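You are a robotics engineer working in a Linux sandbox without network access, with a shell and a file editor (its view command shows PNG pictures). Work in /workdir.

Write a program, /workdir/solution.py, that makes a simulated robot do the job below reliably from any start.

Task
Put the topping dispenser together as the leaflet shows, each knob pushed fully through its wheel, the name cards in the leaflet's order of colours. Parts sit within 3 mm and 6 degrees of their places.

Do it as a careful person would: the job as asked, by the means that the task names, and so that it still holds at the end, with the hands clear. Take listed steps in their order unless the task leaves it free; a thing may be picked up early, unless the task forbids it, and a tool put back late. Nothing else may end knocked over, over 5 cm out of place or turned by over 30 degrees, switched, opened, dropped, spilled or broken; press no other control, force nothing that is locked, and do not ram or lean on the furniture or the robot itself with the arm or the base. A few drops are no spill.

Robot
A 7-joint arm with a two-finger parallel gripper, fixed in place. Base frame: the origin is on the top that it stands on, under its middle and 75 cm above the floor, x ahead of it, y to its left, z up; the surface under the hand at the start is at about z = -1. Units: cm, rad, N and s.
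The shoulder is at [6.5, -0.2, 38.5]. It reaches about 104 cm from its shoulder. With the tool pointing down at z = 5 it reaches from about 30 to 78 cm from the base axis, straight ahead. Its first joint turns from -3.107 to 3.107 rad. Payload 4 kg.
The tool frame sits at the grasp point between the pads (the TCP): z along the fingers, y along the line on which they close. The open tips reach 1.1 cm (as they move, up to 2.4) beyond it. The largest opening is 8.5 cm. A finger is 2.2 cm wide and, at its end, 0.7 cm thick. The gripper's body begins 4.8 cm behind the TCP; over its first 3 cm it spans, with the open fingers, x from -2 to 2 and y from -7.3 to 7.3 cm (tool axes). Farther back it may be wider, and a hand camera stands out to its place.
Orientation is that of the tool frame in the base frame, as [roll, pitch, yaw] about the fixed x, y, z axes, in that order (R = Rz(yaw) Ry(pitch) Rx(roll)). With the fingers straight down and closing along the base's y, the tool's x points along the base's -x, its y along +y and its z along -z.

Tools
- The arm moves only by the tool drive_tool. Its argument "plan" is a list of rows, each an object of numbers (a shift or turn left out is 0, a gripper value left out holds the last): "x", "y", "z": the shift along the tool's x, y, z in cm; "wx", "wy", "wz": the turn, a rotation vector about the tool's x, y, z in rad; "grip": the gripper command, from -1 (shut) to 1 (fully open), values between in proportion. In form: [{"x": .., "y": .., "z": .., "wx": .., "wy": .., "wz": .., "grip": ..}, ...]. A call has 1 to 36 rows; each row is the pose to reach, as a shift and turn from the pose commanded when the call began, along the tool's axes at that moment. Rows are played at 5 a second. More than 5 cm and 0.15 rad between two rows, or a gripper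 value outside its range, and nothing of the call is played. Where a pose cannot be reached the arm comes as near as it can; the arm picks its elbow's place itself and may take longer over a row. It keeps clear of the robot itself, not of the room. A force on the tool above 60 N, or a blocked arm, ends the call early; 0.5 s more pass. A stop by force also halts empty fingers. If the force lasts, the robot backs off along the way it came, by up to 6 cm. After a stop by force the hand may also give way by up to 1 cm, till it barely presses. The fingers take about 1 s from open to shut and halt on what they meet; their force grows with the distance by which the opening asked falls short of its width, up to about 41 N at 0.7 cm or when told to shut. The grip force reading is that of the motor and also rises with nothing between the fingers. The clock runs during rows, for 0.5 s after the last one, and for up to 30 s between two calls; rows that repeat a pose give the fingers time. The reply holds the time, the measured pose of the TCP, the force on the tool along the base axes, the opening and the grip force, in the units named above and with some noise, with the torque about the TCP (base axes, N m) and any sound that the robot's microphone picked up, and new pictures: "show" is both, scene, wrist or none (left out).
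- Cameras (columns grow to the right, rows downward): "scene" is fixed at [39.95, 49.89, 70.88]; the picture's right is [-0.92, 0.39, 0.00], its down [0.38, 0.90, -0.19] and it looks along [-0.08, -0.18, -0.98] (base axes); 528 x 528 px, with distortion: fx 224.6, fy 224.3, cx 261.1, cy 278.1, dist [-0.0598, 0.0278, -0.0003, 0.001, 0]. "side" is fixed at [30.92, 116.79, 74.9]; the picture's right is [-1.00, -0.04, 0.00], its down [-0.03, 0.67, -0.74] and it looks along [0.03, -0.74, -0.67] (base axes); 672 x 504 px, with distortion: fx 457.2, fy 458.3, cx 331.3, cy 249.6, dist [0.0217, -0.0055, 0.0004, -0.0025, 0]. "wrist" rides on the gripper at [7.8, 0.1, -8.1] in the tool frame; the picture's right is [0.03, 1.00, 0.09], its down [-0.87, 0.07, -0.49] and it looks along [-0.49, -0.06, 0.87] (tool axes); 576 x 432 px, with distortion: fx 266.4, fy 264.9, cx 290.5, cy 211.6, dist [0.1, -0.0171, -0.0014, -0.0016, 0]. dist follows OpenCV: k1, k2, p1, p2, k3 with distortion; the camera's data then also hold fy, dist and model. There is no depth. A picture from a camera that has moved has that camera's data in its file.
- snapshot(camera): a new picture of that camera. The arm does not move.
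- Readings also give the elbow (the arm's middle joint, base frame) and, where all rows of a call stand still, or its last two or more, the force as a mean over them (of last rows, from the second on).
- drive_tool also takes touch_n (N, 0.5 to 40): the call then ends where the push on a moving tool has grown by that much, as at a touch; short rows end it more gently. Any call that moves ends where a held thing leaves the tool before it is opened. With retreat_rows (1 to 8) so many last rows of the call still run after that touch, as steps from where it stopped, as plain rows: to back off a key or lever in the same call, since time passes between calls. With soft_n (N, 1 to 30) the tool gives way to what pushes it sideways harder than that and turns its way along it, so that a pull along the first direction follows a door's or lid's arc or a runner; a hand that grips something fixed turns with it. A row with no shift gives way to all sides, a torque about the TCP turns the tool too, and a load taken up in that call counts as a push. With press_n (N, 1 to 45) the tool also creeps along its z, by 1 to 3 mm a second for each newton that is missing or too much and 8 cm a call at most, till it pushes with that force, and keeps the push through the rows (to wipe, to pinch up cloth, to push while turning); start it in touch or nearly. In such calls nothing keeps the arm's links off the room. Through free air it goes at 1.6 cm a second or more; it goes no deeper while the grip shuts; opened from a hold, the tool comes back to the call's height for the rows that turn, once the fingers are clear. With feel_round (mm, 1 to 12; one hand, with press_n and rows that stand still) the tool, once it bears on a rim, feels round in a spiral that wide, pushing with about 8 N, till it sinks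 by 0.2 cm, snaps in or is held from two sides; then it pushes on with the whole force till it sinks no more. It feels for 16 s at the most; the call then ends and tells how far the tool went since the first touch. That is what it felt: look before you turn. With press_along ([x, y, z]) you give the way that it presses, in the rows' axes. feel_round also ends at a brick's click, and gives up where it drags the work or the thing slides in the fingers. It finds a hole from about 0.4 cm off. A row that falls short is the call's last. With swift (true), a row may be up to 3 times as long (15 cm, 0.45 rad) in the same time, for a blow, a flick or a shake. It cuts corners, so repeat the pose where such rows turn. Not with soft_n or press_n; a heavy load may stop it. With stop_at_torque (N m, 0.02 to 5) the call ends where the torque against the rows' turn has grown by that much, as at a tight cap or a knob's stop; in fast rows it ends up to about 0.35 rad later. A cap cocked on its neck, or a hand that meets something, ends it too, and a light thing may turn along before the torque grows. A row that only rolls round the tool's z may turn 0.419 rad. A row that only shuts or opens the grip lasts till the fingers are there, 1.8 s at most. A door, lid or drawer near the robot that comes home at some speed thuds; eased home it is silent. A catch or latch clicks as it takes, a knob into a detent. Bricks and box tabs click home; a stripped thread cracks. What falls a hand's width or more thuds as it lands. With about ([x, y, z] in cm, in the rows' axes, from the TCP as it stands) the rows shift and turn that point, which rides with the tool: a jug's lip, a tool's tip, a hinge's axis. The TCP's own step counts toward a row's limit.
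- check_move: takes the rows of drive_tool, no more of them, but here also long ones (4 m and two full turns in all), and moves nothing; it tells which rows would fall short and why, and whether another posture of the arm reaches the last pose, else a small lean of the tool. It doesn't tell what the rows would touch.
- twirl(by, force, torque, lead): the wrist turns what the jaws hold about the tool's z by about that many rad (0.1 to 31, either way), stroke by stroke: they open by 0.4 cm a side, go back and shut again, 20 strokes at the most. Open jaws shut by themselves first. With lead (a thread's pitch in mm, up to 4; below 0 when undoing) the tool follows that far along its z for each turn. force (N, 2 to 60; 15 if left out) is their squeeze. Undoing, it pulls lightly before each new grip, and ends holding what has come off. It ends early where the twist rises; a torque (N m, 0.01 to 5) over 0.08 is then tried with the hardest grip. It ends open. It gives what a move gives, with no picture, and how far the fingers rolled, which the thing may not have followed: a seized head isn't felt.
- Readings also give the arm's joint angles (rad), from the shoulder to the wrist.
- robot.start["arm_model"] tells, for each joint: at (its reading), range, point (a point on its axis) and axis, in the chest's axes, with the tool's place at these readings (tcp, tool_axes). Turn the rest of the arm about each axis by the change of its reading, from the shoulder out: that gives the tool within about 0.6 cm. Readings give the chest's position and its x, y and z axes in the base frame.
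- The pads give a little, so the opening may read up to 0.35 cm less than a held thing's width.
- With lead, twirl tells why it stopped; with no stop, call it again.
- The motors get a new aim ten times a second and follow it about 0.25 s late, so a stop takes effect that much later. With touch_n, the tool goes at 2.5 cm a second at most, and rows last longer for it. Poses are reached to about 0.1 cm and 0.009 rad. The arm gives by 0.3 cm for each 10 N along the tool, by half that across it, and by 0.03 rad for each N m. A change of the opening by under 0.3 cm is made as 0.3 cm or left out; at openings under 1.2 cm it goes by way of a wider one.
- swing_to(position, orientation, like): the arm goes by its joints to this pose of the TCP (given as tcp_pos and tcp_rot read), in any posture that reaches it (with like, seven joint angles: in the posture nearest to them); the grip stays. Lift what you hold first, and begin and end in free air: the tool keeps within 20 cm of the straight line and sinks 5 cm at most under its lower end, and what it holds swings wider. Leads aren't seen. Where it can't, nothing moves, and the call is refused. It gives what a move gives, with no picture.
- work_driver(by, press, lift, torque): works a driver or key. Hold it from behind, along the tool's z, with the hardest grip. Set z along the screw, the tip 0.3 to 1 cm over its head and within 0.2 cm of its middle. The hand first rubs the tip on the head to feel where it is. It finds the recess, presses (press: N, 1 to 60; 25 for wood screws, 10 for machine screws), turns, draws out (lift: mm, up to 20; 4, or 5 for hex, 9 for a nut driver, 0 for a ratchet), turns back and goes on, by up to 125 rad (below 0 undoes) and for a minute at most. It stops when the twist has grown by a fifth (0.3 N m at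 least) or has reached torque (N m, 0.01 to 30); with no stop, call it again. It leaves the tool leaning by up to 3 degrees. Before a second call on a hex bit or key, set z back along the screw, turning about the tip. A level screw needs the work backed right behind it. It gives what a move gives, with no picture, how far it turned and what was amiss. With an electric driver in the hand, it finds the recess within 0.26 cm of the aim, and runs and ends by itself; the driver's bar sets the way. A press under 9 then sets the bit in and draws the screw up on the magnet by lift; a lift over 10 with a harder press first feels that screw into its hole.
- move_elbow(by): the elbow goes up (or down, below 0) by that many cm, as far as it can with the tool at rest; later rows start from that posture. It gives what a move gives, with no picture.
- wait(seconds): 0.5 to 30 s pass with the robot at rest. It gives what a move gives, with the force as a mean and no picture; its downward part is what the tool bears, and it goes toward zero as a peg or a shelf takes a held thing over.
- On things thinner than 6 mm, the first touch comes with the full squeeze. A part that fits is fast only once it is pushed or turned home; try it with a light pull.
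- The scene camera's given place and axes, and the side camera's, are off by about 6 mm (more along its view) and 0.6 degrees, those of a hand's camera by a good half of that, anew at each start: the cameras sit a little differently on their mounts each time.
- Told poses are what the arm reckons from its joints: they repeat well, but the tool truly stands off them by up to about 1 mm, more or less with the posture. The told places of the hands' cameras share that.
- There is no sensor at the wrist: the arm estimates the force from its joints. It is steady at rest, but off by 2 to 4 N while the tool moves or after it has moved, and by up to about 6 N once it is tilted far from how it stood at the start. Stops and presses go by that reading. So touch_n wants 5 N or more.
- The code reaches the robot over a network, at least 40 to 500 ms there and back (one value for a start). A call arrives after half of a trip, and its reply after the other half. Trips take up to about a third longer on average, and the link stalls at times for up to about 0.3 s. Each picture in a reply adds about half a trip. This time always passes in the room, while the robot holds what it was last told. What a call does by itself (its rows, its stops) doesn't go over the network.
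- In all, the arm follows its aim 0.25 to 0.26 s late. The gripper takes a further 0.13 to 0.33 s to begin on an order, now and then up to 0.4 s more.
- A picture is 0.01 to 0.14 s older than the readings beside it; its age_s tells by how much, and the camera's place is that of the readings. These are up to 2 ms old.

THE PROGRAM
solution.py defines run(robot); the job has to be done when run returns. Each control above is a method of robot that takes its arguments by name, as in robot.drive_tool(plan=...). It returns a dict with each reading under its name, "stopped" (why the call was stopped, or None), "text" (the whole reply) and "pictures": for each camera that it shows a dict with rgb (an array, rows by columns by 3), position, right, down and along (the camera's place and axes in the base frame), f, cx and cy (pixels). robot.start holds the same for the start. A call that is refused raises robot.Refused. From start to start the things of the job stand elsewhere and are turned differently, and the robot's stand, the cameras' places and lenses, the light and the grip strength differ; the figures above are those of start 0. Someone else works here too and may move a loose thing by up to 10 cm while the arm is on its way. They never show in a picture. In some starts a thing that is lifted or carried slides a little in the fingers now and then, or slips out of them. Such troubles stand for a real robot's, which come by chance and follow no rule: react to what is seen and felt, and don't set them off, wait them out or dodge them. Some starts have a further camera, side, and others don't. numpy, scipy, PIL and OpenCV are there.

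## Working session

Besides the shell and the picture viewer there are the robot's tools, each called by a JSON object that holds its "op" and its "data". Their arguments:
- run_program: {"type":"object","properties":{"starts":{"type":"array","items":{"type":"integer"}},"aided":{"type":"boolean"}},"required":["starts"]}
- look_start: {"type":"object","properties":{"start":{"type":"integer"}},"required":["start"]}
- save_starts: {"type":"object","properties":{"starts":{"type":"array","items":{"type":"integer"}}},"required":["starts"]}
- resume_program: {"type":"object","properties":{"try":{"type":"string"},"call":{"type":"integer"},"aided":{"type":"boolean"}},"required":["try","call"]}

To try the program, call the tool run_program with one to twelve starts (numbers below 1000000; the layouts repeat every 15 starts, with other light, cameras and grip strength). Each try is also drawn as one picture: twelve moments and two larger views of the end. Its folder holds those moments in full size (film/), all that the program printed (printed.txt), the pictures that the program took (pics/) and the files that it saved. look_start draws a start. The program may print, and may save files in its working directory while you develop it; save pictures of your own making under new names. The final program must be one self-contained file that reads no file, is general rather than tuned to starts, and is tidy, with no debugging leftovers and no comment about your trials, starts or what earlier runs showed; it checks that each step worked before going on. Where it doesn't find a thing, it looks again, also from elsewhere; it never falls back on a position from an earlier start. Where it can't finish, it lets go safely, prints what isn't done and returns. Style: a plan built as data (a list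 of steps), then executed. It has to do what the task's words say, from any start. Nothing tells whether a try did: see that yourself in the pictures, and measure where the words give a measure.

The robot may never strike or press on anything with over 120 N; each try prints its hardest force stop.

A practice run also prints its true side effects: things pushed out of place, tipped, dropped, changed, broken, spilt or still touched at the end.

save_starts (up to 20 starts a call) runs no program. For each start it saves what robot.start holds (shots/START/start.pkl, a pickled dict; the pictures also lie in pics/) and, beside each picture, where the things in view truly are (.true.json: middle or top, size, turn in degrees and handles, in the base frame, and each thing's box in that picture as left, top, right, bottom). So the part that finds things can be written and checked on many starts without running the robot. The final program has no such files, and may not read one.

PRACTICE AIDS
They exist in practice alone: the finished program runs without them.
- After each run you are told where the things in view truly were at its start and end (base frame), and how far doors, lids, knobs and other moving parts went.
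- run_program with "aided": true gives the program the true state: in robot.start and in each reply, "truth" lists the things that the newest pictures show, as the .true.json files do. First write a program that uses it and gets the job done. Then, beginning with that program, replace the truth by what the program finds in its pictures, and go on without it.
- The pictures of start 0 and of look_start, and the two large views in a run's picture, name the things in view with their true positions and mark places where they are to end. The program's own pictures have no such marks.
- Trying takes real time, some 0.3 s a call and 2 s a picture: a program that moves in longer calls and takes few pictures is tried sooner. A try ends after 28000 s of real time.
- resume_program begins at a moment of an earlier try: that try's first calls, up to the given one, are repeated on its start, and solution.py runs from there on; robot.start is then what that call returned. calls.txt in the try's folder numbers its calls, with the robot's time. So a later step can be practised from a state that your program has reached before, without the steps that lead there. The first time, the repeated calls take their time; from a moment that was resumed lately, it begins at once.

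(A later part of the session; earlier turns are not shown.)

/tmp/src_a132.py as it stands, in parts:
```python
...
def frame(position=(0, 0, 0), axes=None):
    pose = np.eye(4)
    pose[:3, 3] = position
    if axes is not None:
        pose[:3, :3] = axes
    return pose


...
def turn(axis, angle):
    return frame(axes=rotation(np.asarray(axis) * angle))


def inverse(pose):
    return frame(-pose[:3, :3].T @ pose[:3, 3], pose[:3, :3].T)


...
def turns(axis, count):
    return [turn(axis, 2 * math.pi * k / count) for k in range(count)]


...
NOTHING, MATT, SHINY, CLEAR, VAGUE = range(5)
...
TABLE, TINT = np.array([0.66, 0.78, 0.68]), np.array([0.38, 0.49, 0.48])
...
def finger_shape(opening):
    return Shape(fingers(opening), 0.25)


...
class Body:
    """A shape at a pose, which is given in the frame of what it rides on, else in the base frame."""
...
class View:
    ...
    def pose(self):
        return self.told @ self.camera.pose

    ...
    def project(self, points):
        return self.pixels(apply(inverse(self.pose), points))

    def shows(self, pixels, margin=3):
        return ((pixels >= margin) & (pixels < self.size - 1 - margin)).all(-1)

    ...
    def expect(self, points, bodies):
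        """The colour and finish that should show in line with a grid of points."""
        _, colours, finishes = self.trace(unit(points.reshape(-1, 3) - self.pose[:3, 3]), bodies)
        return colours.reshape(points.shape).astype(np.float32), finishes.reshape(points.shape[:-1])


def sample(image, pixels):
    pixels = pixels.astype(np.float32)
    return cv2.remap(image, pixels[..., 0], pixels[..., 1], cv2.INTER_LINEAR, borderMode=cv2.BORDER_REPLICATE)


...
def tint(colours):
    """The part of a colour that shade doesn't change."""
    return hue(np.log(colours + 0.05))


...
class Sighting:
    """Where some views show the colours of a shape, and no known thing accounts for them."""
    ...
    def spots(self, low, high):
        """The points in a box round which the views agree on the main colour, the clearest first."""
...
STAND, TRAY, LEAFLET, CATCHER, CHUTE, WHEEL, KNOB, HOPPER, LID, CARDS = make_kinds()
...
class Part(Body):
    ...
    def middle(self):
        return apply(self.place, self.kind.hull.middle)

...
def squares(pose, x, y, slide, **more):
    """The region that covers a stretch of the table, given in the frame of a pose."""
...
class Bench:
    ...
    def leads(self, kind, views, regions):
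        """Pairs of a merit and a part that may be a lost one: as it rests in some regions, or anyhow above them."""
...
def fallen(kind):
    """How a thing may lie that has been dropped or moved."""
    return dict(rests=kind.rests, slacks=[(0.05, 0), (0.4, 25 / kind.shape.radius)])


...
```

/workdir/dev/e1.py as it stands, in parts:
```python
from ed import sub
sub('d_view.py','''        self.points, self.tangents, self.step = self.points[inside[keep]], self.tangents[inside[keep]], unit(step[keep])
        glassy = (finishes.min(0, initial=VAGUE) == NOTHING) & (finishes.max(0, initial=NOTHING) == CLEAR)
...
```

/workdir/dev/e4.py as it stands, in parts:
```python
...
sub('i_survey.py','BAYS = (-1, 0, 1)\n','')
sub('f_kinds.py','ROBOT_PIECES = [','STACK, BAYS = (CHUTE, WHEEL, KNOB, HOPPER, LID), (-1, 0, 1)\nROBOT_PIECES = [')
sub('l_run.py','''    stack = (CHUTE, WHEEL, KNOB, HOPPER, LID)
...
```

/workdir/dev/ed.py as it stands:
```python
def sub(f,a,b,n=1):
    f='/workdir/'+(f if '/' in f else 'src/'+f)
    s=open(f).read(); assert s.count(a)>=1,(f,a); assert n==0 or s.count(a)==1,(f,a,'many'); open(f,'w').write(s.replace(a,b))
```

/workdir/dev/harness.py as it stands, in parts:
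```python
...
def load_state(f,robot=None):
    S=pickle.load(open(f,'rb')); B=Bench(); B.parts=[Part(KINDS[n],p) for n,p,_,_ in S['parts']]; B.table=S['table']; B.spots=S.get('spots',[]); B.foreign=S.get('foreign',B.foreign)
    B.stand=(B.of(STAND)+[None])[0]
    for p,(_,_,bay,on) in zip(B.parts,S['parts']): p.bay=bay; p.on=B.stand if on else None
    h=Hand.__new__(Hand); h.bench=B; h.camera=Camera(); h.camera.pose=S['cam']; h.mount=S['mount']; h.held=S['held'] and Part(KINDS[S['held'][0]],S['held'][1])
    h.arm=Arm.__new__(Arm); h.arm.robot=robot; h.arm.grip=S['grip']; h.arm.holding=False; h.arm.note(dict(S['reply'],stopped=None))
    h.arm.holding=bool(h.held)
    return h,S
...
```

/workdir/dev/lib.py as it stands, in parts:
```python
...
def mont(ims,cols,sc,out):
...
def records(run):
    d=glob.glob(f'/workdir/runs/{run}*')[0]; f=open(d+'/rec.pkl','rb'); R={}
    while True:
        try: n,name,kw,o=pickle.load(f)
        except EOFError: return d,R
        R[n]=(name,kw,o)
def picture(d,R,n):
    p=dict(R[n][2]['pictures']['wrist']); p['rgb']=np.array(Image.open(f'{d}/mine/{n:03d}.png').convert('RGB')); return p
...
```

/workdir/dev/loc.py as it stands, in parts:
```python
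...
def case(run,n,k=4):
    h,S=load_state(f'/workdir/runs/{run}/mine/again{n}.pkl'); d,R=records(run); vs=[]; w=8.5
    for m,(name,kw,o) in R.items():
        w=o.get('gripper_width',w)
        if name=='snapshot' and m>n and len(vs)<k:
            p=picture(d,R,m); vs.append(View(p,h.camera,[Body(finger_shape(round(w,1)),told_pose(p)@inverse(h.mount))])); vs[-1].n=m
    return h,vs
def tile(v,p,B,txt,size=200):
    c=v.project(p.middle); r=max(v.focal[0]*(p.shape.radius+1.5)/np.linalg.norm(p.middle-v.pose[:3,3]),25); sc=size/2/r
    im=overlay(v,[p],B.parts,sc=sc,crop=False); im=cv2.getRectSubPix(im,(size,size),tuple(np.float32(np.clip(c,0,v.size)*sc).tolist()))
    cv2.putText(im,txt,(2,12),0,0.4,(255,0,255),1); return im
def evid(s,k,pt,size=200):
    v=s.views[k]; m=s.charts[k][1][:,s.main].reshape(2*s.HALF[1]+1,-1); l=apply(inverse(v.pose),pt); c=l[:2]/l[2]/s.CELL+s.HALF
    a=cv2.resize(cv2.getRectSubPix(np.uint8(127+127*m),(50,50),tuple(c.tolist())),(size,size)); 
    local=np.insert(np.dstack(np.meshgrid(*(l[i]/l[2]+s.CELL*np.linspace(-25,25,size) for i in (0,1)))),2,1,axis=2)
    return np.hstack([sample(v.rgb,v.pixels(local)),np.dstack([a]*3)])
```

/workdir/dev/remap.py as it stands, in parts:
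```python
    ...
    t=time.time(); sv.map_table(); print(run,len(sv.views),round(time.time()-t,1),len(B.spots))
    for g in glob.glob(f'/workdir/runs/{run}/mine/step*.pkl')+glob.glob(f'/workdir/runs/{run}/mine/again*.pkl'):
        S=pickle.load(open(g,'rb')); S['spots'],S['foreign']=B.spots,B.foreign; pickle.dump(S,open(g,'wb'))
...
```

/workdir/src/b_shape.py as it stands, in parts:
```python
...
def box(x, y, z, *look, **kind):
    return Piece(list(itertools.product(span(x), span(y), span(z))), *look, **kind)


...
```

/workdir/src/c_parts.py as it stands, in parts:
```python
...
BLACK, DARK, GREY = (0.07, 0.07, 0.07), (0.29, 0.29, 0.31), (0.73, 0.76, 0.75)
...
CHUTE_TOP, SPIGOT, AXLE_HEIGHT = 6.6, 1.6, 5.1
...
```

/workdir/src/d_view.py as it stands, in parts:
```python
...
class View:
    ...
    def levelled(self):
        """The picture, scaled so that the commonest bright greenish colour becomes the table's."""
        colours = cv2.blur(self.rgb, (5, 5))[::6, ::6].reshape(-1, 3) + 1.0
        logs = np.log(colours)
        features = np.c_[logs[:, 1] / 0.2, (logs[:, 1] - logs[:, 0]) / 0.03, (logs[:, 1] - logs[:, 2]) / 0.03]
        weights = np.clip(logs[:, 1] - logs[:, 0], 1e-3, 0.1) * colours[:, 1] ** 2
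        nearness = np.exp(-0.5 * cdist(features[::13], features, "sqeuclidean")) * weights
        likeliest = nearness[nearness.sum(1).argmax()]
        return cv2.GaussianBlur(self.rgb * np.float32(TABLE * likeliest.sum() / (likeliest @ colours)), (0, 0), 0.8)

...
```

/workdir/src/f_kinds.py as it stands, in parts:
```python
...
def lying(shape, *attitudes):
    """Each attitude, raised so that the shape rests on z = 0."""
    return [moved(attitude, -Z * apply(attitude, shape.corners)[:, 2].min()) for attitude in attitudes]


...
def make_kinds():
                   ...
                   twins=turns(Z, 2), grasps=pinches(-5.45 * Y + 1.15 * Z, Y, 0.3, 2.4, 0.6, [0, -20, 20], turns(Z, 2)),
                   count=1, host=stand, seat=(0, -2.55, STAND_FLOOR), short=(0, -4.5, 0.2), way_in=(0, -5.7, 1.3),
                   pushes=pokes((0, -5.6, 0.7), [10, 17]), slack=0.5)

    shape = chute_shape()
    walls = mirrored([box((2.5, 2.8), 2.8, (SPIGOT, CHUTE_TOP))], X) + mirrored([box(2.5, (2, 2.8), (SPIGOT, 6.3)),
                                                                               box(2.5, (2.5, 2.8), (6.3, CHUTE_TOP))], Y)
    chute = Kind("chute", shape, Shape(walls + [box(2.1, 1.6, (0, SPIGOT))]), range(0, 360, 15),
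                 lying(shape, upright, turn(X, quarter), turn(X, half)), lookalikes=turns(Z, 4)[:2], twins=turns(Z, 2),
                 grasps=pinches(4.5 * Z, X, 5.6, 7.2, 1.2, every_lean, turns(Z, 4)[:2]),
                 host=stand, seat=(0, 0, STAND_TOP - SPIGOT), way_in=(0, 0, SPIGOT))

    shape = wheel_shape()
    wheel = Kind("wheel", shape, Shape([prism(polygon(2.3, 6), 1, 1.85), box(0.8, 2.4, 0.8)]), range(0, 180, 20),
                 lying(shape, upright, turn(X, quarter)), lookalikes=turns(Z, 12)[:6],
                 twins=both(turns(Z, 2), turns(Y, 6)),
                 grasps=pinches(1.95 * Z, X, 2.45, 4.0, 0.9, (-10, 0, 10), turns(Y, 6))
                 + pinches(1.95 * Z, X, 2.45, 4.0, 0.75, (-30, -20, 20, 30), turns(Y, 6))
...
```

```bash
cd /workdir; cat dev/loc.py; sed -n 1,75p src/c_parts.py; for s in 0 1 2 4 5 6 7; do echo $s; grep "DROP chute\|leads chute\|accept chute" runs/040_start$s/log.txt | cut -c1-170 | head -8; done
```

```text
from harness import *
def case(run,n,k=4):
    h,S=load_state(f'/workdir/runs/{run}/mine/again{n}.pkl'); d,R=records(run); vs=[]; w=8.5
    for m,(name,kw,o) in R.items():
        w=o.get('gripper_width',w)
        if name=='snapshot' and m>n and len(vs)<k:
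            p=picture(d,R,m); vs.append(View(p,h.camera,[Body(finger_shape(round(w,1)),told_pose(p)@inverse(h.mount))])); vs[-1].n=m
    return h,vs
def tile(v,p,B,txt,size=200):
    c=v.project(p.middle); r=max(v.focal[0]*(p.shape.radius+1.5)/np.linalg.norm(p.middle-v.pose[:3,3]),25); sc=size/2/r
    im=overlay(v,[p],B.parts,sc=sc,crop=False); im=cv2.getRectSubPix(im,(size,size),tuple(np.float32(np.clip(c,0,v.size)*sc).tolist()))
    cv2.putText(im,txt,(2,12),0,0.4,(255,0,255),1); return im
def evid(s,k,pt,size=200):
    v=s.views[k]; m=s.charts[k][1][:,s.main].reshape(2*s.HALF[1]+1,-1); l=apply(inverse(v.pose),pt); c=l[:2]/l[2]/s.CELL+s.HALF
    a=cv2.resize(cv2.getRectSubPix(np.uint8(127+127*m),(50,50),tuple(c.tolist())),(size,size)); 
    local=np.insert(np.dstack(np.meshgrid(*(l[i]/l[2]+s.CELL*np.linspace(-25,25,size) for i in (0,1)))),2,1,axis=2)
    return np.hstack([sample(v.rgb,v.pixels(local)),np.dstack([a]*3)])

# ----------------------------------------------------------------------------------------------
# The things of the job. Each stands on z = 0 of its own frame, or has its axis along y.
# In the stand's frame the origin is under the middle hole and the front is towards -y.
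# ----------------------------------------------------------------------------------------------

TABLE, TINT = np.array([0.66, 0.78, 0.68]), np.array([0.38, 0.49, 0.48])
BLACK, DARK, GREY = (0.07, 0.07, 0.07), (0.29, 0.29, 0.31), (0.73, 0.76, 0.75)
STEEL, WHITE, GLASS = (0.82, 0.82, 0.85), (0.9, 0.89, 0.88), (0.56, 0.65, 0.7)
RED, BLUE = (0.75, 0.2, 0.15), (0.42, 0.57, 0.75)
CARD_COLOURS = {"orange": (0.9, 0.55, 0.25), "purple": (0.6, 0.3, 0.75), "teal": (0.25, 0.65, 0.65)}

PITCH, STAND_FLOOR, STAND_TOP, RAIL_TOP, SLOT_Y = 10.5, 0.55, 8.6, 7.78, -6.39
CHUTE_TOP, SPIGOT, AXLE_HEIGHT = 6.6, 1.6, 5.1
HOPPER_TOP, COLLAR_DEPTH, LIP = 11.5, 0.7, 0.8
KNOB_TIP, KNOB_SHOULDER, KNOB_HEAD = 4.35, -1.35, -3.38
CARD_NAME = np.array([[(x, 0, z) for x in np.linspace(-2.2, 2.2, 30)] for z in (2.0, 2.15, 2.3)])
LEAFLET_PAGE = shift(z=0.48) @ turn(X, 60 * DEG)
LEAFLET_STRIPS = [(4.9, 2.05, 0), (10.5, 2.05, 0), (16.2, 2.05, 0)]


def stand_shape():
    def strip(y, z, half_gap, *look):
        return mirrored([box((PITCH + half_gap, 17), y, z, *look), box((half_gap, PITCH - half_gap), y, z, *look)], X)

    top, rail, slot, inside = (7.76, STAND_TOP), (6.3, RAIL_TOP), (SLOT_Y - 0.26, SLOT_Y + 0.26), (STAND_FLOOR, 7.76)
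    return Shape([box(17, (-7.12, 4.57), (0.08, STAND_FLOOR), BLACK), box(15.2, (3.2, 4.57), inside, DARK)]
                 + mirrored([box((15.2, 17), (-5.45, 4.57), inside, DARK)], X)
                 + [box(17, (1.7, 4.57), top, DARK), box(17, (-4.49, -1.7), top, DARK)] + strip(1.7, top, 2.2, DARK)
                 + [box(17, (-7.12, slot[0]), rail, STEEL, SHINY), box(17, (slot[1], -4.49), rail, STEEL, SHINY),
                    box(17, slot, (6.3, 6.4), BLACK)] + strip(slot, rail, 2.88, STEEL, SHINY)
                 + [box(15.1, (-4.4, 3.1), (4.4, 4.5), (0.12, 0.12, 0.12), VAGUE)], 0.5)


def catcher_shape():
    sides = [box(14.2, (5.3, 5.6), (0, 1.6), WHITE), box((14.55, 14.85), 4.95, (0, 1.6), WHITE)]
    return Shape([prism(rounded(14.8, 5.55, 0.8), 2, (0, 0.25), WHITE)] + mirrored(sides[:1], Y)
                 + mirrored(sides[1:], X), 0.6)


def chute_shape():
    walls = (SPIGOT, CHUTE_TOP)
    cheek = prism([(2.42, 3), (2.42, 6.3), (1.5, 6.3), (0.86, 5.4), (0.86, 3)], 1, (2.0, 2.5), GREY)
    return Shape(mirrored([box((2.5, 2.8), 2.8, walls, GREY)], X) + mirrored([cheek], X, Y)
                 + mirrored([box(2.5, (2.5, 2.8), walls, GREY), box(0.86, (2.0, 2.5), (3, 4.24), GREY)], Y)
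                 + [box(2.5, 2.5, (SPIGOT, 2), (0.28, 0.29, 0.28)), box(1.7, 1.2, (2, 2.01), BLACK),
                    box(2.1, 1.6, (0, SPIGOT), GREY)], 0.3, gloom=0.75)


def wheel_shape():
    return Shape([prism(polygon(0.84, 12), 1, 2.4, RED), prism(polygon(0.52, 6), 1, 2.41, BLACK)]
                 + turned([box((0.7, 2.3), 1.85, 0.11, RED)], Y, 6), 0.3)


def knob_shape():
    shaft = [(polygon(0.5, 6), KNOB_SHOULDER), (polygon(0.5, 6), KNOB_TIP - 0.7), (polygon(0.23, 6), KNOB_TIP)]
    return Shape([prism(polygon(1.62, 24), 1, (-4.35, -2.4), (0.17, 0.17, 0.17)), loft(1, shaft, STEEL, SHINY),
                  prism(polygon(0.68, 12), 1, (-2.4, KNOB_SHOULDER), (0.17, 0.17, 0.17))], 0.2)


def hopper_shape():
    funnel = [([(-3.23, 3.23), (3.23, 3.23), (2.4, 2.4), (-2.4, 2.4)], 1.15),
              ([(-4.3, 4.3), (4.3, 4.3), (4, 4), (-4, 4)], 3.5)]
    return Shape(turned([loft(2, funnel, finish=CLEAR), box(4.0, (4.0, 4.3), (3.5, HOPPER_TOP - 0.03), finish=CLEAR),
                         box(3.9, (4.0, 4.3), (HOPPER_TOP - 0.02, HOPPER_TOP), GLASS),
                         box(3.23, (2.9, 3.23), (0, COLLAR_DEPTH), BLACK),
                         box(3.23, (2.4, 3.23), (COLLAR_DEPTH, 1.14), BLACK)], Z, 4), 0.4)


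def lid_shape():
    lip = [(itertools.product(span(half), span(half)), z) for half, z in ((3.75, 0), (3.9, 0.35), (3.9, 0.87))]
    return Shape([prism(rounded(4.4, 4.4, 0.57), 2, (0.87, 1.25), (0.36, 0.36, 0.38), SHINY), loft(2, lip, DARK),
                  prism(polygon(0.75, 8), 2, (1.25, 1.9), DARK), prism(polygon(1.15, 12), 2, (1.9, 3.02), DARK),
                  prism(polygon(1.03, 16), 2, (3.02, 3.44), STEEL, SHINY)], 0.3)

0
[176 480s] DROP chute [ 9.5 71.8 12.1] fall 7.9
[188 505s]  leads chute 4 [(0.61, [16.2, 60.7, 1.6]), (0.61, [16.2, 60.7, 1.6]), (0.57, [15.9, 61.0, 1.9])] cpu 117
1
[108 268s] DROP chute [54.9 44.6 10.8] fall 5.8
[120 288s]  leads chute 4 [(0.74, [53.4, 34.4, 2.5]), (0.74, [53.4, 34.4, 2.5]), (0.7, [53.5, 34.4, 2.7])] cpu 101
2
[170 408s] DROP chute [68.3 25.7 18.1] fall 12.3
[181 427s]  leads chute 4 [(0.55, [62.6, 26.6, 4.4]), (0.5, [62.5, 26.7, 4.5]), (0.09, [62.7, 27.2, 5.7])] cpu 105
[187 464s]  leads chute 3 [(0.09, [62.4, 25.5, 4.0]), (0.09, [61.9, 26.2, 4.3]), (0.09, [63.2, 26.3, 5.6])] cpu 109
[187 464s]  leads chute 7 [(0.09, [63.0, 26.7, 5.7]), (0.09, [63.0, 26.5, 5.6]), (0.09, [62.2, 26.1, 5.3])] cpu 153
[218 541s]  leads chute 22 [(0.09, [62.9, 26.7, 5.8]), (0.09, [63.0, 26.6, 5.8]), (0.09, [63.1, 26.6, 5.9])] cpu 203
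[249 620s]  leads chute 37 [(0.42, [62.6, 26.3, 5.3]), (0.41, [1.6, 19.0, 13.2]), (0.35, [1.4, 18.5, 13.4])] cpu 259
[262 686s]  leads chute 3 [(0.09, [3.9, 18.9, 13.7]), (0.09, [4.5, 19.6, 14.7]), (0.09, [6.9, 18.4, 14.2])] cpu 263
[270 710s]  leads chute 4 [(0.09, [7.4, 19.6, 14.7]), (0.09, [7.0, 19.5, 14.3]), (0.09, [6.4, 19.9, 14.1])] cpu 274
4
[104 241s] DROP chute [26.9 66.1 17.4] fall 12.5
[115 264s]  leads chute 4 [(0.62, [26.9, 53.2, 2.4]), (0.53, [26.9, 53.1, 2.5]), (0.33, [14.4, 45.2, 7.1])] cpu 103
5
[195 526s] DROP chute [46.8 15.8  9.2] fall 4.6
[207 550s]  leads chute 4 [(0.05, [49.0, 17.8, 2.1]), (0.02, [51.3, 16.9, 2.6]), (0.01, [49.8, 17.6, 4.9])] cpu 131
[207 550s]  leads chute 4 [(0.39, [83.0, -1.1, 2.1]), (0.2, [30.6, -49.4, 2.7]), (0.2, [30.6, -49.4, 2.7])] cpu 169
[238 631s]  leads chute 19 [(0.29, [44.7, 64.5, 2.7]), (0.27, [8.2, 8.1, 2.3]), (0.24, [45.2, 64.5, 2.8])] cpu 221
[270 729s]  leads chute 34 [(0.29, [44.7, 64.5, 2.7]), (0.24, [45.2, 64.5, 2.8]), (0.09, [4.4, -9.2, 13.7])] cpu 279
6
[85 202s] DROP chute [53.4 36.2 13.2] fall 8.1
[97 224s]  leads chute 4 [(0.88, [53.4, 36.2, 3.1]), (0.82, [53.4, 36.2, 3.1]), (0.38, [53.6, 36.9, 3.6])] cpu 103
[97 224s]  accept chute [53.4 36.2  3.1] up [ 0. -0.  1.]
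[155 355s]  leads chute 4 [(0.69, [66.6, 50.3, 2.6]), (0.65, [66.4, 50.0, 2.6]), (0.63, [66.6, 50.3, 2.7])] cpu 119
7
[107 313s] DROP chute [51.7 40.5  9.3] fall 4.9
[119 337s]  leads chute 4 [(0.6, [49.8, 34.0, 1.9]), (0.55, [49.8, 34.0, 1.9]), (0.53, [50.8, 33.4, 1.9])] cpu 140
```

```bash
cd /workdir/dev; ls ../runs/040_start[0124567]/mine/again*; python - <<'E'
from loc import *
C=[(0,[16.2,60.7,1.6],176),(1,[53.4,34.4,2.5],108),(2,[62.6,26.6,4.4],170),(4,[26.9,53.2,2.4],104),(5,[48.7,14.7,2.1],195),(6,[66.6,50.3,2.6],140),(7,[49.8,34,1.9],107)]
ims=[]
for s,p,n0 in C:
    run=f'040_start{s}'; n=min(int(f.split('again')[1][:-4]) for f in glob.glob(f'/workdir/runs/{run}/mine/again*') if int(f.split('again')[1][:-4])>=n0)
    h,vs=case(run,n)
    for v in vs:
        c=v.project(np.array(p)); r=v.focal[0]*7/np.linalg.norm(p-v.pose[:3,3]); sc=110/r
        im=cv2.getRectSubPix(cv2.resize(v.rgb,None,fx=sc,fy=sc,interpolation=cv2.INTER_CUBIC),(220,220),tuple(np.float32(c*sc).tolist())); cv2.putText(im,f'{s} {n} {v.n}',(2,12),0,0.4,(255,0,255),1); ims.append(im)
ims=[ims[4*i+j] for j in range(4) for i in range(7)]
mont(ims,7,1,'a.png')
E
```

```text
../runs/040_start0/mine/again179.pkl
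../runs/040_start0/mine/again62.pkl
../runs/040_start1/mine/again111.pkl
../runs/040_start1/mine/again60.pkl
../runs/040_start2/mine/again173.pkl
../runs/040_start2/mine/again262.pkl
../runs/040_start2/mine/again58.pkl
../runs/040_start2/mine/again80.pkl
../runs/040_start4/mine/again107.pkl
../runs/040_start4/mine/again58.pkl
../runs/040_start5/mine/again108.pkl
../runs/040_start5/mine/again198.pkl
../runs/040_start5/mine/again291.pkl
../runs/040_start5/mine/again299.pkl
../runs/040_start5/mine/again307.pkl
../runs/040_start5/mine/again315.pkl
../runs/040_start5/mine/again329.pkl
../runs/040_start5/mine/again344.pkl
../runs/040_start5/mine/again359.pkl
../runs/040_start5/mine/again378.pkl
../runs/040_start5/mine/again419.pkl
../runs/040_start5/mine/again458.pkl
../runs/040_start5/mine/again500.pkl
../runs/040_start5/mine/again575.pkl
../runs/040_start5/mine/again742.pkl
../runs/040_start5/mine/again771.pkl
../runs/040_start5/mine/again84.pkl
../runs/040_start6/mine/again147.pkl
../runs/040_start6/mine/again88.pkl
../runs/040_start7/mine/again110.pkl
../runs/040_start7/mine/again70.pkl
```

View /workdir/v/a.png

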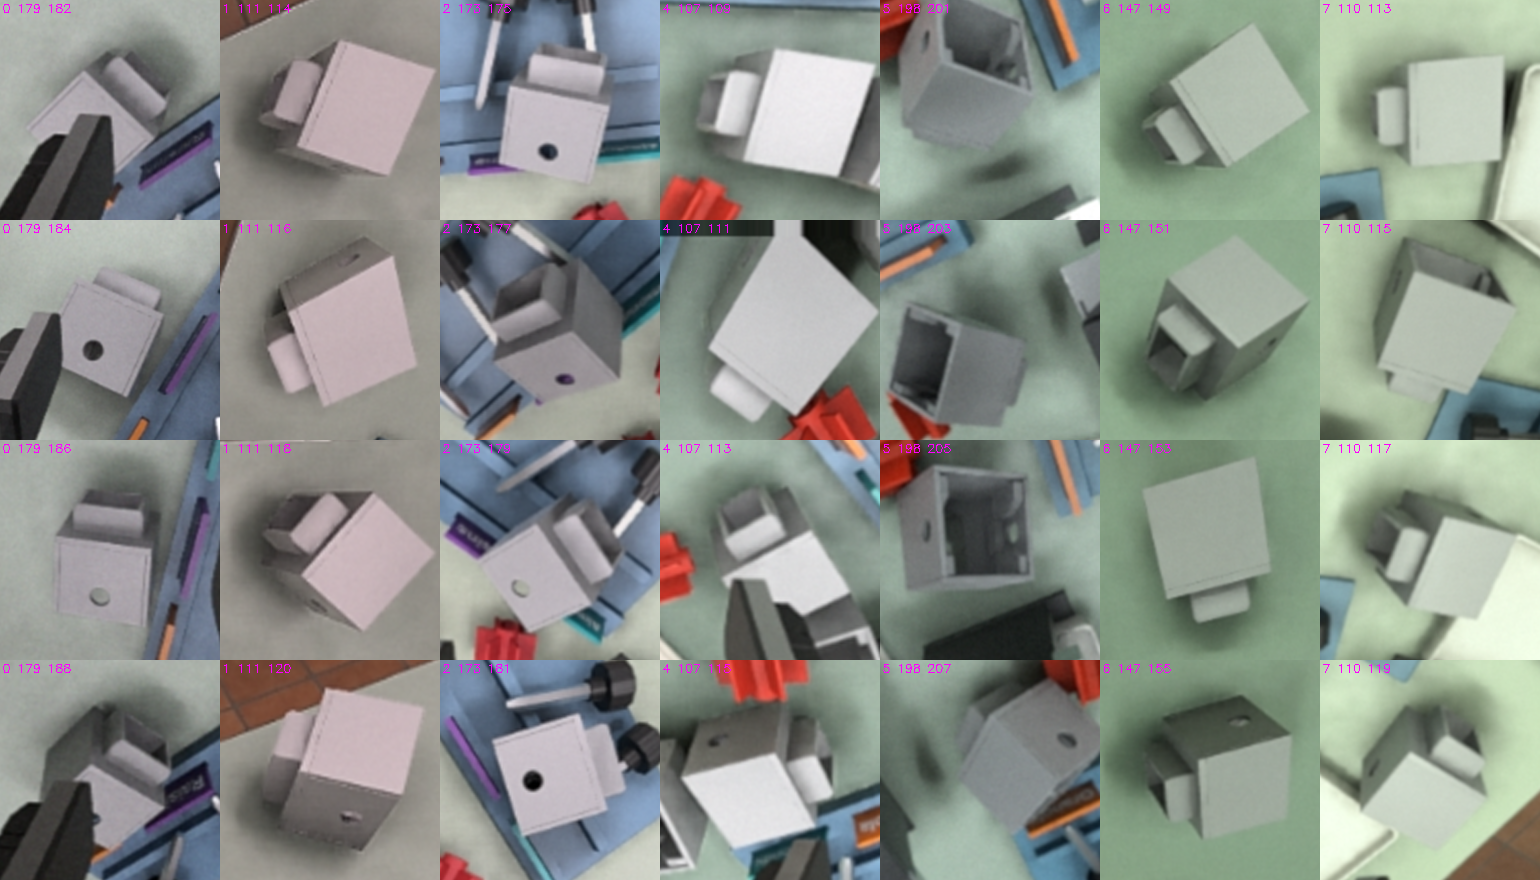

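```bash
cd /workdir/dev; cat ed.py; sed -n 1,20p lib.py | cut -c1-200; cat > l3.py <<'E'
from loc import *
C=[(0,[16.2,60.7,1.6],179),(1,[53.4,34.4,2.5],111),(2,[62.6,26.6,4.4],173),(4,[26.9,53.2,2.4],107),(5,[49.3,16.5,2.5],198),(6,[66.6,50.3,2.6],147),(7,[49.8,34,1.9],110)]
if __name__=='__main__':
    ims=[]
    for s,p,n in C:
        h,vs=case(f'040_start{s}',n); B=h.bench
        sg=Sighting(CHUTE.shape,vs,B.parts); sp=sg.spots((p[0]-18,p[1]-18,B.table),(p[0]+18,p[1]+18,14)); print(s,p,sp[:4].round(1).tolist())
        for k in range(4): ims.append(evid(sg,k,np.array(p),190))
    mont(ims,4,1,'a.png')
E
python l3.py
```

```text
def sub(f,a,b,n=1):
    f='/workdir/'+(f if '/' in f else 'src/'+f)
    s=open(f).read(); assert s.count(a)>=1,(f,a); assert n==0 or s.count(a)==1,(f,a,'many'); open(f,'w').write(s.replace(a,b))
import os
for _k in ("OMP_NUM_THREADS","OPENBLAS_NUM_THREADS"): os.environ[_k]="1"
import glob,pickle,json,sys,os
from PIL import Image
_src=''.join(open(f).read() for f in sorted(glob.glob('/workdir/src/*.py')))
import hashlib
_f=f'/tmp/src_{hashlib.md5(_src.encode()).hexdigest()[:4]}.py'; open(_f,'w').write(_src)
exec(compile(_src,_f,'exec'))
np.set_printoptions(precision=3,suppress=True,linewidth=170)
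def tool_of(o): return frame(o['tcp_pos'],Rotation.from_euler('xyz',o['tcp_rot']).as_matrix())
def pkv(run,n,cam):
    f=glob.glob(f'/workdir/runs/{run}*/m_{n:02d}_*.pkl')[0]
    o=pickle.load(open(f,'rb'))
    v=View(list(o['pictures'].values())[0],cam,[Body(Shape(fingers(o['gripper_width']),0.25),tool_of(o))]); v.o=o; v.name=f.split('/')[-1]
    return v
def overlay(view,bodies,others=(),sc=2,crop=True,gamma=0.8):
    im=cv2.resize(view.rgb,None,fx=sc,fy=sc,interpolation=cv2.INTER_CUBIC); im=(255*(im/255.)**gamma).astype(np.uint8)
    allp=[]
    for b in bodies:
        o=Outline(view,b,others,most=2000)
0 [16.2, 60.7, 1.6] [[16.799999237060547, 61.29999923706055, 4.300000190734863], [0.6000000238418579, 52.29999923706055, 4.300000190734863], [-1.2000000476837158, 57.70000076293945, 4.300000190734863], [20.399999618530273, 46.29999923706055, 0.10000000149011612]]Traceback (most recent call last):
  File "/workdir/dev/l3.py", line 8, in <module>
    for k in range(4): ims.append(evid(sg,k,np.array(p),190))
                                  ~~~~^^^^^^^^^^^^^^^^^^^^^^
  File "/workdir/dev/loc.py", line 14, in evid
    v=s.views[k]; m=s.charts[k][1][:,s.main].reshape(2*s.HALF[1]+1,-1); l=apply(inverse(v.pose),pt); c=l[:2]/l[2]/s.CELL+s.HALF
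      ^^^^^^^
AttributeError: 'Sighting' object has no attribute 'views'
```

```bash
cd /workdir/dev; sed -i 's/v=s.views\[k\]; m=s.charts\[k\]\[1\]/v=list(s.charts)[k]; m=s.charts[v][1]/' loc.py; sed -i 's/sp\[:4\].round(1).tolist()/sp[:4].astype(float).round(1).tolist()/' l3.py; python l3.py
```

```text
0 [16.2, 60.7, 1.6] [[16.8, 61.3, 4.3], [0.6, 52.3, 4.3], [-1.2, 57.7, 4.3], [20.4, 46.3, 0.1]]
1 [53.4, 34.4, 2.5] [[69.6, 18.2, 11.7], [69.6, 18.2, 1.5], [69.6, 50.0, 1.5], [70.2, 50.0, 12.3]]
2 [62.6, 26.6, 4.4] [[63.2, 27.2, 7.1], [50.0, 26.6, 1.1], [68.6, 26.6, 2.3], [71.0, 34.4, 2.9]]
4 [26.9, 53.2, 2.4] [[27.5, 53.8, 7.4], [13.1, 45.4, 5.6], [9.5, 42.4, 10.4], [34.1, 58.6, 2.0]]
5 [49.3, 16.5, 2.5] [[49.3, 16.5, 7.1], [33.7, 19.5, 5.9], [45.1, 12.9, 0.5], [63.1, 23.7, 2.9]]
6 [66.6, 50.3, 2.6] [[66.6, 50.9, 5.2], [52.8, 49.7, 2.8], [49.8, 53.9, 11.2], [48.6, 46.7, 5.2]]
7 [49.8, 34, 1.9] [[49.8, 34.0, 5.1], [49.2, 25.6, 9.9], [47.4, 17.8, 0.9], [43.2, 17.8, 0.9]]
```

View /workdir/v/a.png

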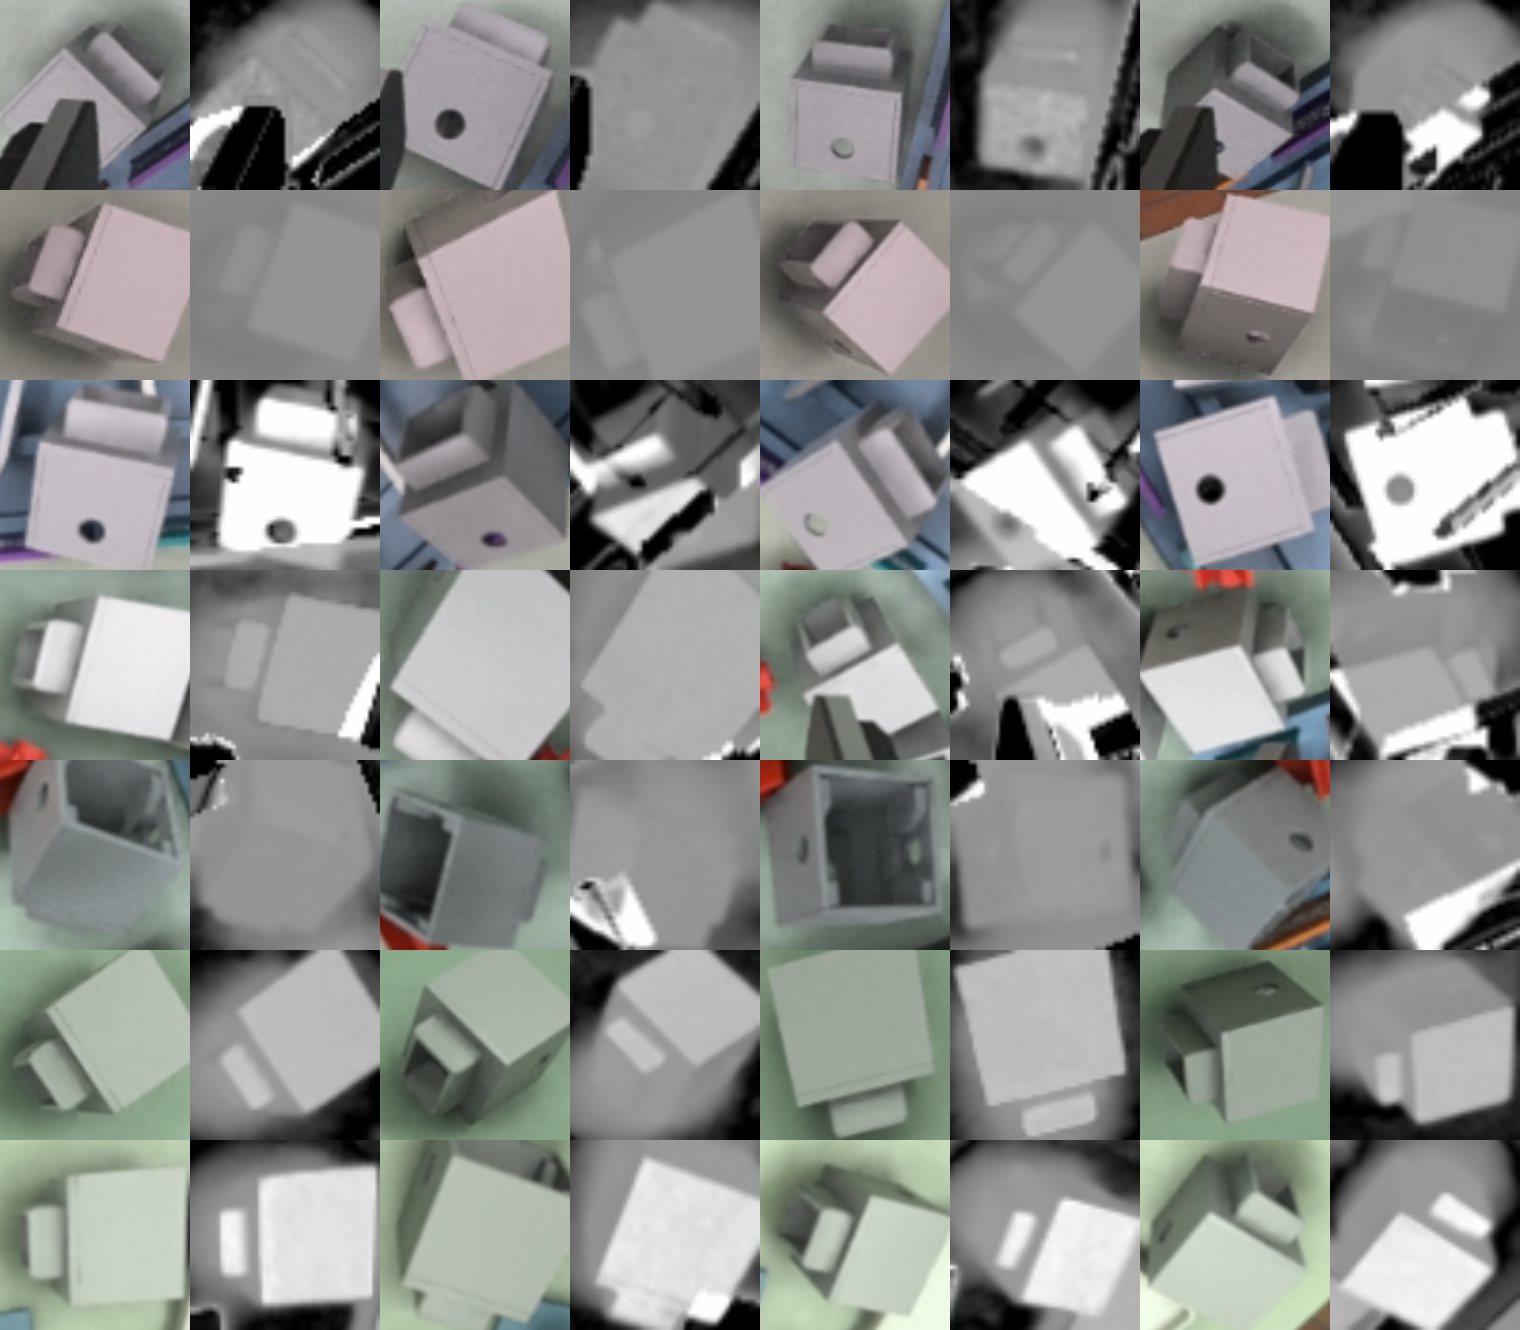

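```bash
cd /workdir/dev; python - <<'E'
from loc import *
import collections
for run in sorted(glob.glob('/workdir/runs/040*')+glob.glob('/workdir/runs/039*')+glob.glob('/workdir/runs/038*')):
    name=run.split('/')[-1]
    d,R=records(name); out=[]
    f=glob.glob(run+'/mine/step0.pkl')
    if not f: continue
    h,S=load_state(f[0]); B=h.bench
    bad=0;n=0; T=[]
    for m,(nm,kw,o) in R.items():
        if nm=='snapshot' and m<S['n']:
            v=View(picture(d,R,m),h.camera); px=v.project(B.spots); ok=v.shows(px)&(v.expect(B.spots,B.parts+[Body(finger_shape(8.5),v.told@inverse(h.mount))])[1]==NOTHING)
            if ok.sum()>30:
                c=np.median(sample(v.levelled,px[ok][None])[0],0); raw=np.median(sample(v.rgb,px[ok][None])[0],0); T.append(np.r_[tint(raw/255),raw[1]]); n+=1; out.append(np.linalg.norm(tint(c)-tint(TABLE)))
    T=np.array(T)
    print(name,len(B.spots),n,np.sort(out)[-3:].round(2),'tint',T.mean(0).round(3),T.std(0).round(3))
E
```

```text
038_start38 1531 19 [0. 0. 0.] tint [ -0.022   0.054  -0.032 151.105] [ 0.002  0.003  0.003 10.749]
038_start40 1527 18 [0.01 0.01 0.01] tint [ -0.023   0.078  -0.054 214.417] [ 0.003  0.003  0.003 16.89 ]
038_start41 1405 18 [0.01 0.01 0.01] tint [  0.003   0.061  -0.064 144.333] [ 0.005  0.004  0.003 13.153]
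038_start42 1395 18 [0.01 0.01 0.01] tint [ -0.015   0.042  -0.026 170.333] [ 0.005  0.004  0.003 10.414]
039_start38 1531 19 [0. 0. 0.] tint [ -0.022   0.054  -0.033 149.895] [ 0.002  0.003  0.003 10.597]
039_start41 1403 18 [0.01 0.01 0.01] tint [  0.003   0.06   -0.063 144.806] [ 0.005  0.003  0.003 14.261]
039_start42 1392 18 [0.01 0.01 0.01] tint [ -0.015   0.043  -0.028 170.722] [ 0.004  0.002  0.003 10.666]
039_start43 1377 18 [0.01 0.03 0.03] tint [ -0.042   0.071  -0.029 179.472] [ 0.002  0.002  0.002 15.937]
039_start45 1312 19 [0.01 0.01 0.01] tint [ -0.026   0.035  -0.009 172.395] [ 0.003  0.003  0.003 10.853]
039_start46 1447 19 [0.01 0.01 0.01] tint [  0.031   0.071  -0.102 237.447] [ 0.003  0.003  0.003 13.2  ]
039_start47 1488 17 [0.01 0.04 0.05] tint [ -0.077   0.078  -0.001 172.735] [ 0.003  0.002  0.004 11.101]
039_start48 1380 17 [0.01 0.03 0.04] tint [ -0.024   0.081  -0.058 151.647] [ 0.002  0.003  0.003 10.846]
040_start0 1261 18 [0.   0.01 0.01] tint [ -0.007   0.022  -0.015 171.639] [ 0.002  0.002  0.002 11.596]
040_start1 976 18 [0.24 0.24 0.25] tint [  0.03    0.011  -0.041 132.361] [0.004 0.004 0.002 7.783]
040_start2 1511 18 [0.01 0.01 0.01] tint [  0.009   0.03   -0.039 193.   ] [ 0.002  0.002  0.002 19.866]
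040_start4 1460 18 [0.   0.   0.01] tint [ -0.045   0.062  -0.017 162.639] [0.002 0.002 0.002 9.588]
040_start5 1537 32 [0.01 0.01 0.05] tint [ -0.05    0.06   -0.011 187.531] [ 0.003  0.003  0.002 12.078]
040_start6 1528 18 [0.01 0.01 0.08] tint [ -0.053   0.114  -0.06  154.889] [ 0.003  0.004  0.003 11.344]
040_start7 1289 18 [0.   0.   0.06] tint [ -0.011   0.089  -0.077 194.75 ] [ 0.002  0.004  0.004 16.493]
```

```bash
cd /workdir/dev; cat > lv.py <<'E'
from loc import *
def lev(rgb,how):
    colours = cv2.blur(rgb, (5, 5))[::6, ::6].reshape(-1, 3) + 1.0
    logs = np.log(colours)
    features = np.c_[logs[:, 1] / 0.2, (logs[:, 1] - logs[:, 0]) / 0.03, (logs[:, 1] - logs[:, 2]) / 0.03]
    N=np.exp(-0.5 * cdist(features[::13], features, "sqeuclidean")); out=[]
    for f in how:
        nearness = N * f(logs)* colours[:, 1] ** 2
        likeliest = nearness[nearness.sum(1).argmax()]; out.append(likeliest@colours/likeliest.sum())
    return np.array(out)
def rel(l,p=90,w=0.2):
    g=l@(-1,2,-1); return np.clip(g-np.percentile(g,p)+w,0.01,w)**2
HOW=[lambda l:np.clip(l[:,1]-l[:,0],1e-3,0.1),lambda l:np.clip(l@(-1,2,-1)+0.04,0.01,0.3),rel,lambda l:rel(l,95,0.25)]
for run in sorted(glob.glob('/workdir/runs/040*')+glob.glob('/workdir/runs/039*')+glob.glob('/workdir/runs/03[567]*')):
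    name=run.split('/')[-1]
    f=glob.glob(run+'/mine/step0.pkl')
    if not f: continue
    d,R=records(name); h,S=load_state(f[0]); B=h.bench; T=[];E=[]
    ag=[int(f.split('again')[1][:-4]) for f in glob.glob(run+'/mine/again*')]
    for m,(nm,kw,o) in R.items():
        if nm=='snapshot' and (m<S['n'] or any(0<m-a<11 for a in ag)) and os.path.exists(f'{d}/mine/{m:03d}.png'):
            v=View(picture(d,R,m),h.camera); px=v.project(B.spots); ok=v.shows(px)&(v.expect(B.spots,B.parts+[Body(finger_shape(8.5),v.told@inverse(h.mount))])[1]==NOTHING)
            if ok.sum()>30: T.append(tint(np.median(sample(v.rgb,px[ok][None])[0],0)/255))
            E.append(tint(lev(v.rgb,HOW)/255))
    if not T: continue
    e=np.linalg.norm(np.array(E)-np.median(T,0),axis=2); print(name,len(e),(e>0.03).sum(0),e.max(0).round(2))
E
python lv.py
```

```text
039_start38 38 [0 0 0 0] [0. 0. 0. 0.]
039_start41 48 [0 1 0 0] [0.01 0.06 0.01 0.01]
039_start42 33 [0 0 0 0] [0.01 0.01 0.01 0.01]
039_start43 18 [2 2 0 0] [0.03 0.04 0.01 0.01]
039_start45 31 [0 0 0 0] [0. 0. 0. 0.]
039_start46 71 [0 2 1 1] [0.01 0.05 0.04 0.04]
039_start47 22 [2 2 0 0] [0.05 0.05 0.01 0.01]
039_start48 17 [2 4 0 0] [0.04 0.06 0.01 0.01]
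040_start0 26 [0 0 1 1] [0.   0.   0.05 0.05]
040_start1 26 [24  0  0  0] [0.24 0.01 0.01 0.01]
040_start2 35 [0 0 0 0] [0.01 0.01 0.01 0.01]
040_start4 26 [0 0 0 0] [0.01 0.01 0.01 0.01]
040_start5 100 [1 2 0 0] [0.05 0.06 0.   0.  ]
040_start6 26 [1 3 0 0] [0.08 0.1  0.01 0.01]
040_start7 27 [1 3 0 0] [0.05 0.05 0.   0.  ]
```

```bash
cd /workdir/dev; cp -r ../src /tmp/src_bak7; python - <<'E'
from ed import sub
sub('d_view.py','''        weights = np.clip(logs[:, 1] - logs[:, 0], 1e-3, 0.1) * colours[:, 1] ** 2
''','''        greenness = logs @ (-1, 2, -1)
        weights = (np.clip(greenness - np.percentile(greenness, 90) + 0.2, 0.01, 0.2) * colours[:, 1]) ** 2
''')
sub('f_kinds.py','''lying(shape, upright, turn(X, quarter), turn(X, half)), lookalikes=turns(Z, 4)[:2], twins=turns(Z, 2),
''','''lying(shape, upright, turn(X, quarter), turn(Y, quarter), turn(X, half)),
                 lookalikes=turns(Z, 4)[:2], twins=turns(Z, 2),
''')
sub('c_parts.py','''box(2.1, 1.6, (0, SPIGOT), GREY)], 0.3''','''box(2.1, 1.6, (0.01, SPIGOT), GREY), box(1.9, 1.4, (0, 0.01), DARK)], 0.3''')
E
sed -n 1,118p ../src/b_shape.py | grep -n "def \|class " ; cat > l4.py <<'E'
from l3 import *
ims=[]
for s,p,n in C:
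    h,vs=case(f'040_start{s}',n); B=h.bench; t=time.process_time()
    L=B.leads(CHUTE,vs,[squares(frame((p[0]+2,p[1]-3,B.table)),12,12,6,**fallen(CHUTE))])
    print(s,[(round(float(m),2),q.middle.round(1).tolist(),q.pose[2,:3].round(1).tolist()) for m,q in L[:3]],round(time.process_time()-t))
    for v in vs: ims.append(tile(v,L[0][1],B,f'{s} {L[0][0]:.2f}',220))
mont([ims[4*i+j] for j in range(4) for i in range(7)],7,1,'a.png')
E
python l4.py
```

```text
9:class Piece:
12:    def __init__(self, corners, colour=(0, 0, 0), finish=MATT):
17:    def edges(self):
22:    def placed(self, pose):
26:def span(extent):
30:def box(x, y, z, *look, **kind):
34:def loft(axis, sections, *look, **kind):
40:def prism(outline, axis, extent, *look, **kind):
44:def polygon(radius, sides):
49:def rounded(half_x, half_y, radius):
54:def turned(pieces, axis, count):
58:def mirrored(pieces, *axes):
64:class Shape:
67:    def __init__(self, pieces, spacing=1.0, gloom=1.0):
86:    def distance(self, points):
91:    def surface(self, count):
100:    def gap(self, other, pose, most):
107:    def cast(self, origin, rays):
0 [(0.64, [16.2, 60.7, 1.6], [0.0, 1.0, 0.0]), (0.63, [16.2, 60.8, 1.6], [0.0, 1.0, 0.0]), (0.58, [16.2, 60.8, 1.6], [0.1, 1.0, -0.0])] 15
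1 [(0.85, [53.5, 34.4, 2.6], [-1.0, 0.0, -0.0]), (0.83, [53.5, 34.4, 2.6], [1.0, -0.0, 0.0]), (0.79, [53.5, 34.4, 2.7], [1.0, 0.0, -0.0])] 16
2 [(0.42, [62.0, 25.7, 4.7], [0.0, 1.0, -0.1]), (0.09, [61.9, 26.2, 6.0], [0.8, -0.6, -0.1]), (0.09, [61.8, 26.1, 6.1], [0.8, -0.6, -0.2])] 15
4 [(0.59, [26.9, 53.2, 2.4], [0.0, 1.0, 0.0]), (0.5, [27.1, 53.1, 2.6], [0.1, 1.0, 0.1]), (0.42, [30.1, 31.7, 4.9], [0.4, 0.8, 0.4])] 15
5 [(0.05, [50.7, 16.3, 2.6], [0.0, 0.0, -1.0]), (0.05, [50.5, 16.3, 2.6], [0.0, 0.0, -1.0]), (0.03, [51.3, 16.9, 2.6], [0.0, 0.0, 1.0])] 16
6 [(0.71, [66.6, 50.3, 2.6], [-1.0, -0.0, 0.0]), (0.7, [66.6, 50.3, 2.6], [1.0, 0.0, 0.0]), (0.64, [66.7, 50.3, 2.5], [-1.0, -0.0, 0.0])] 16
7 [(0.59, [49.8, 34.0, 1.8], [-1.0, 0.0, 0.0]), (0.58, [49.8, 34.0, 1.9], [1.0, -0.0, -0.0]), (0.51, [49.8, 34.0, 1.9], [0.0, 1.0, -0.0])] 16
```

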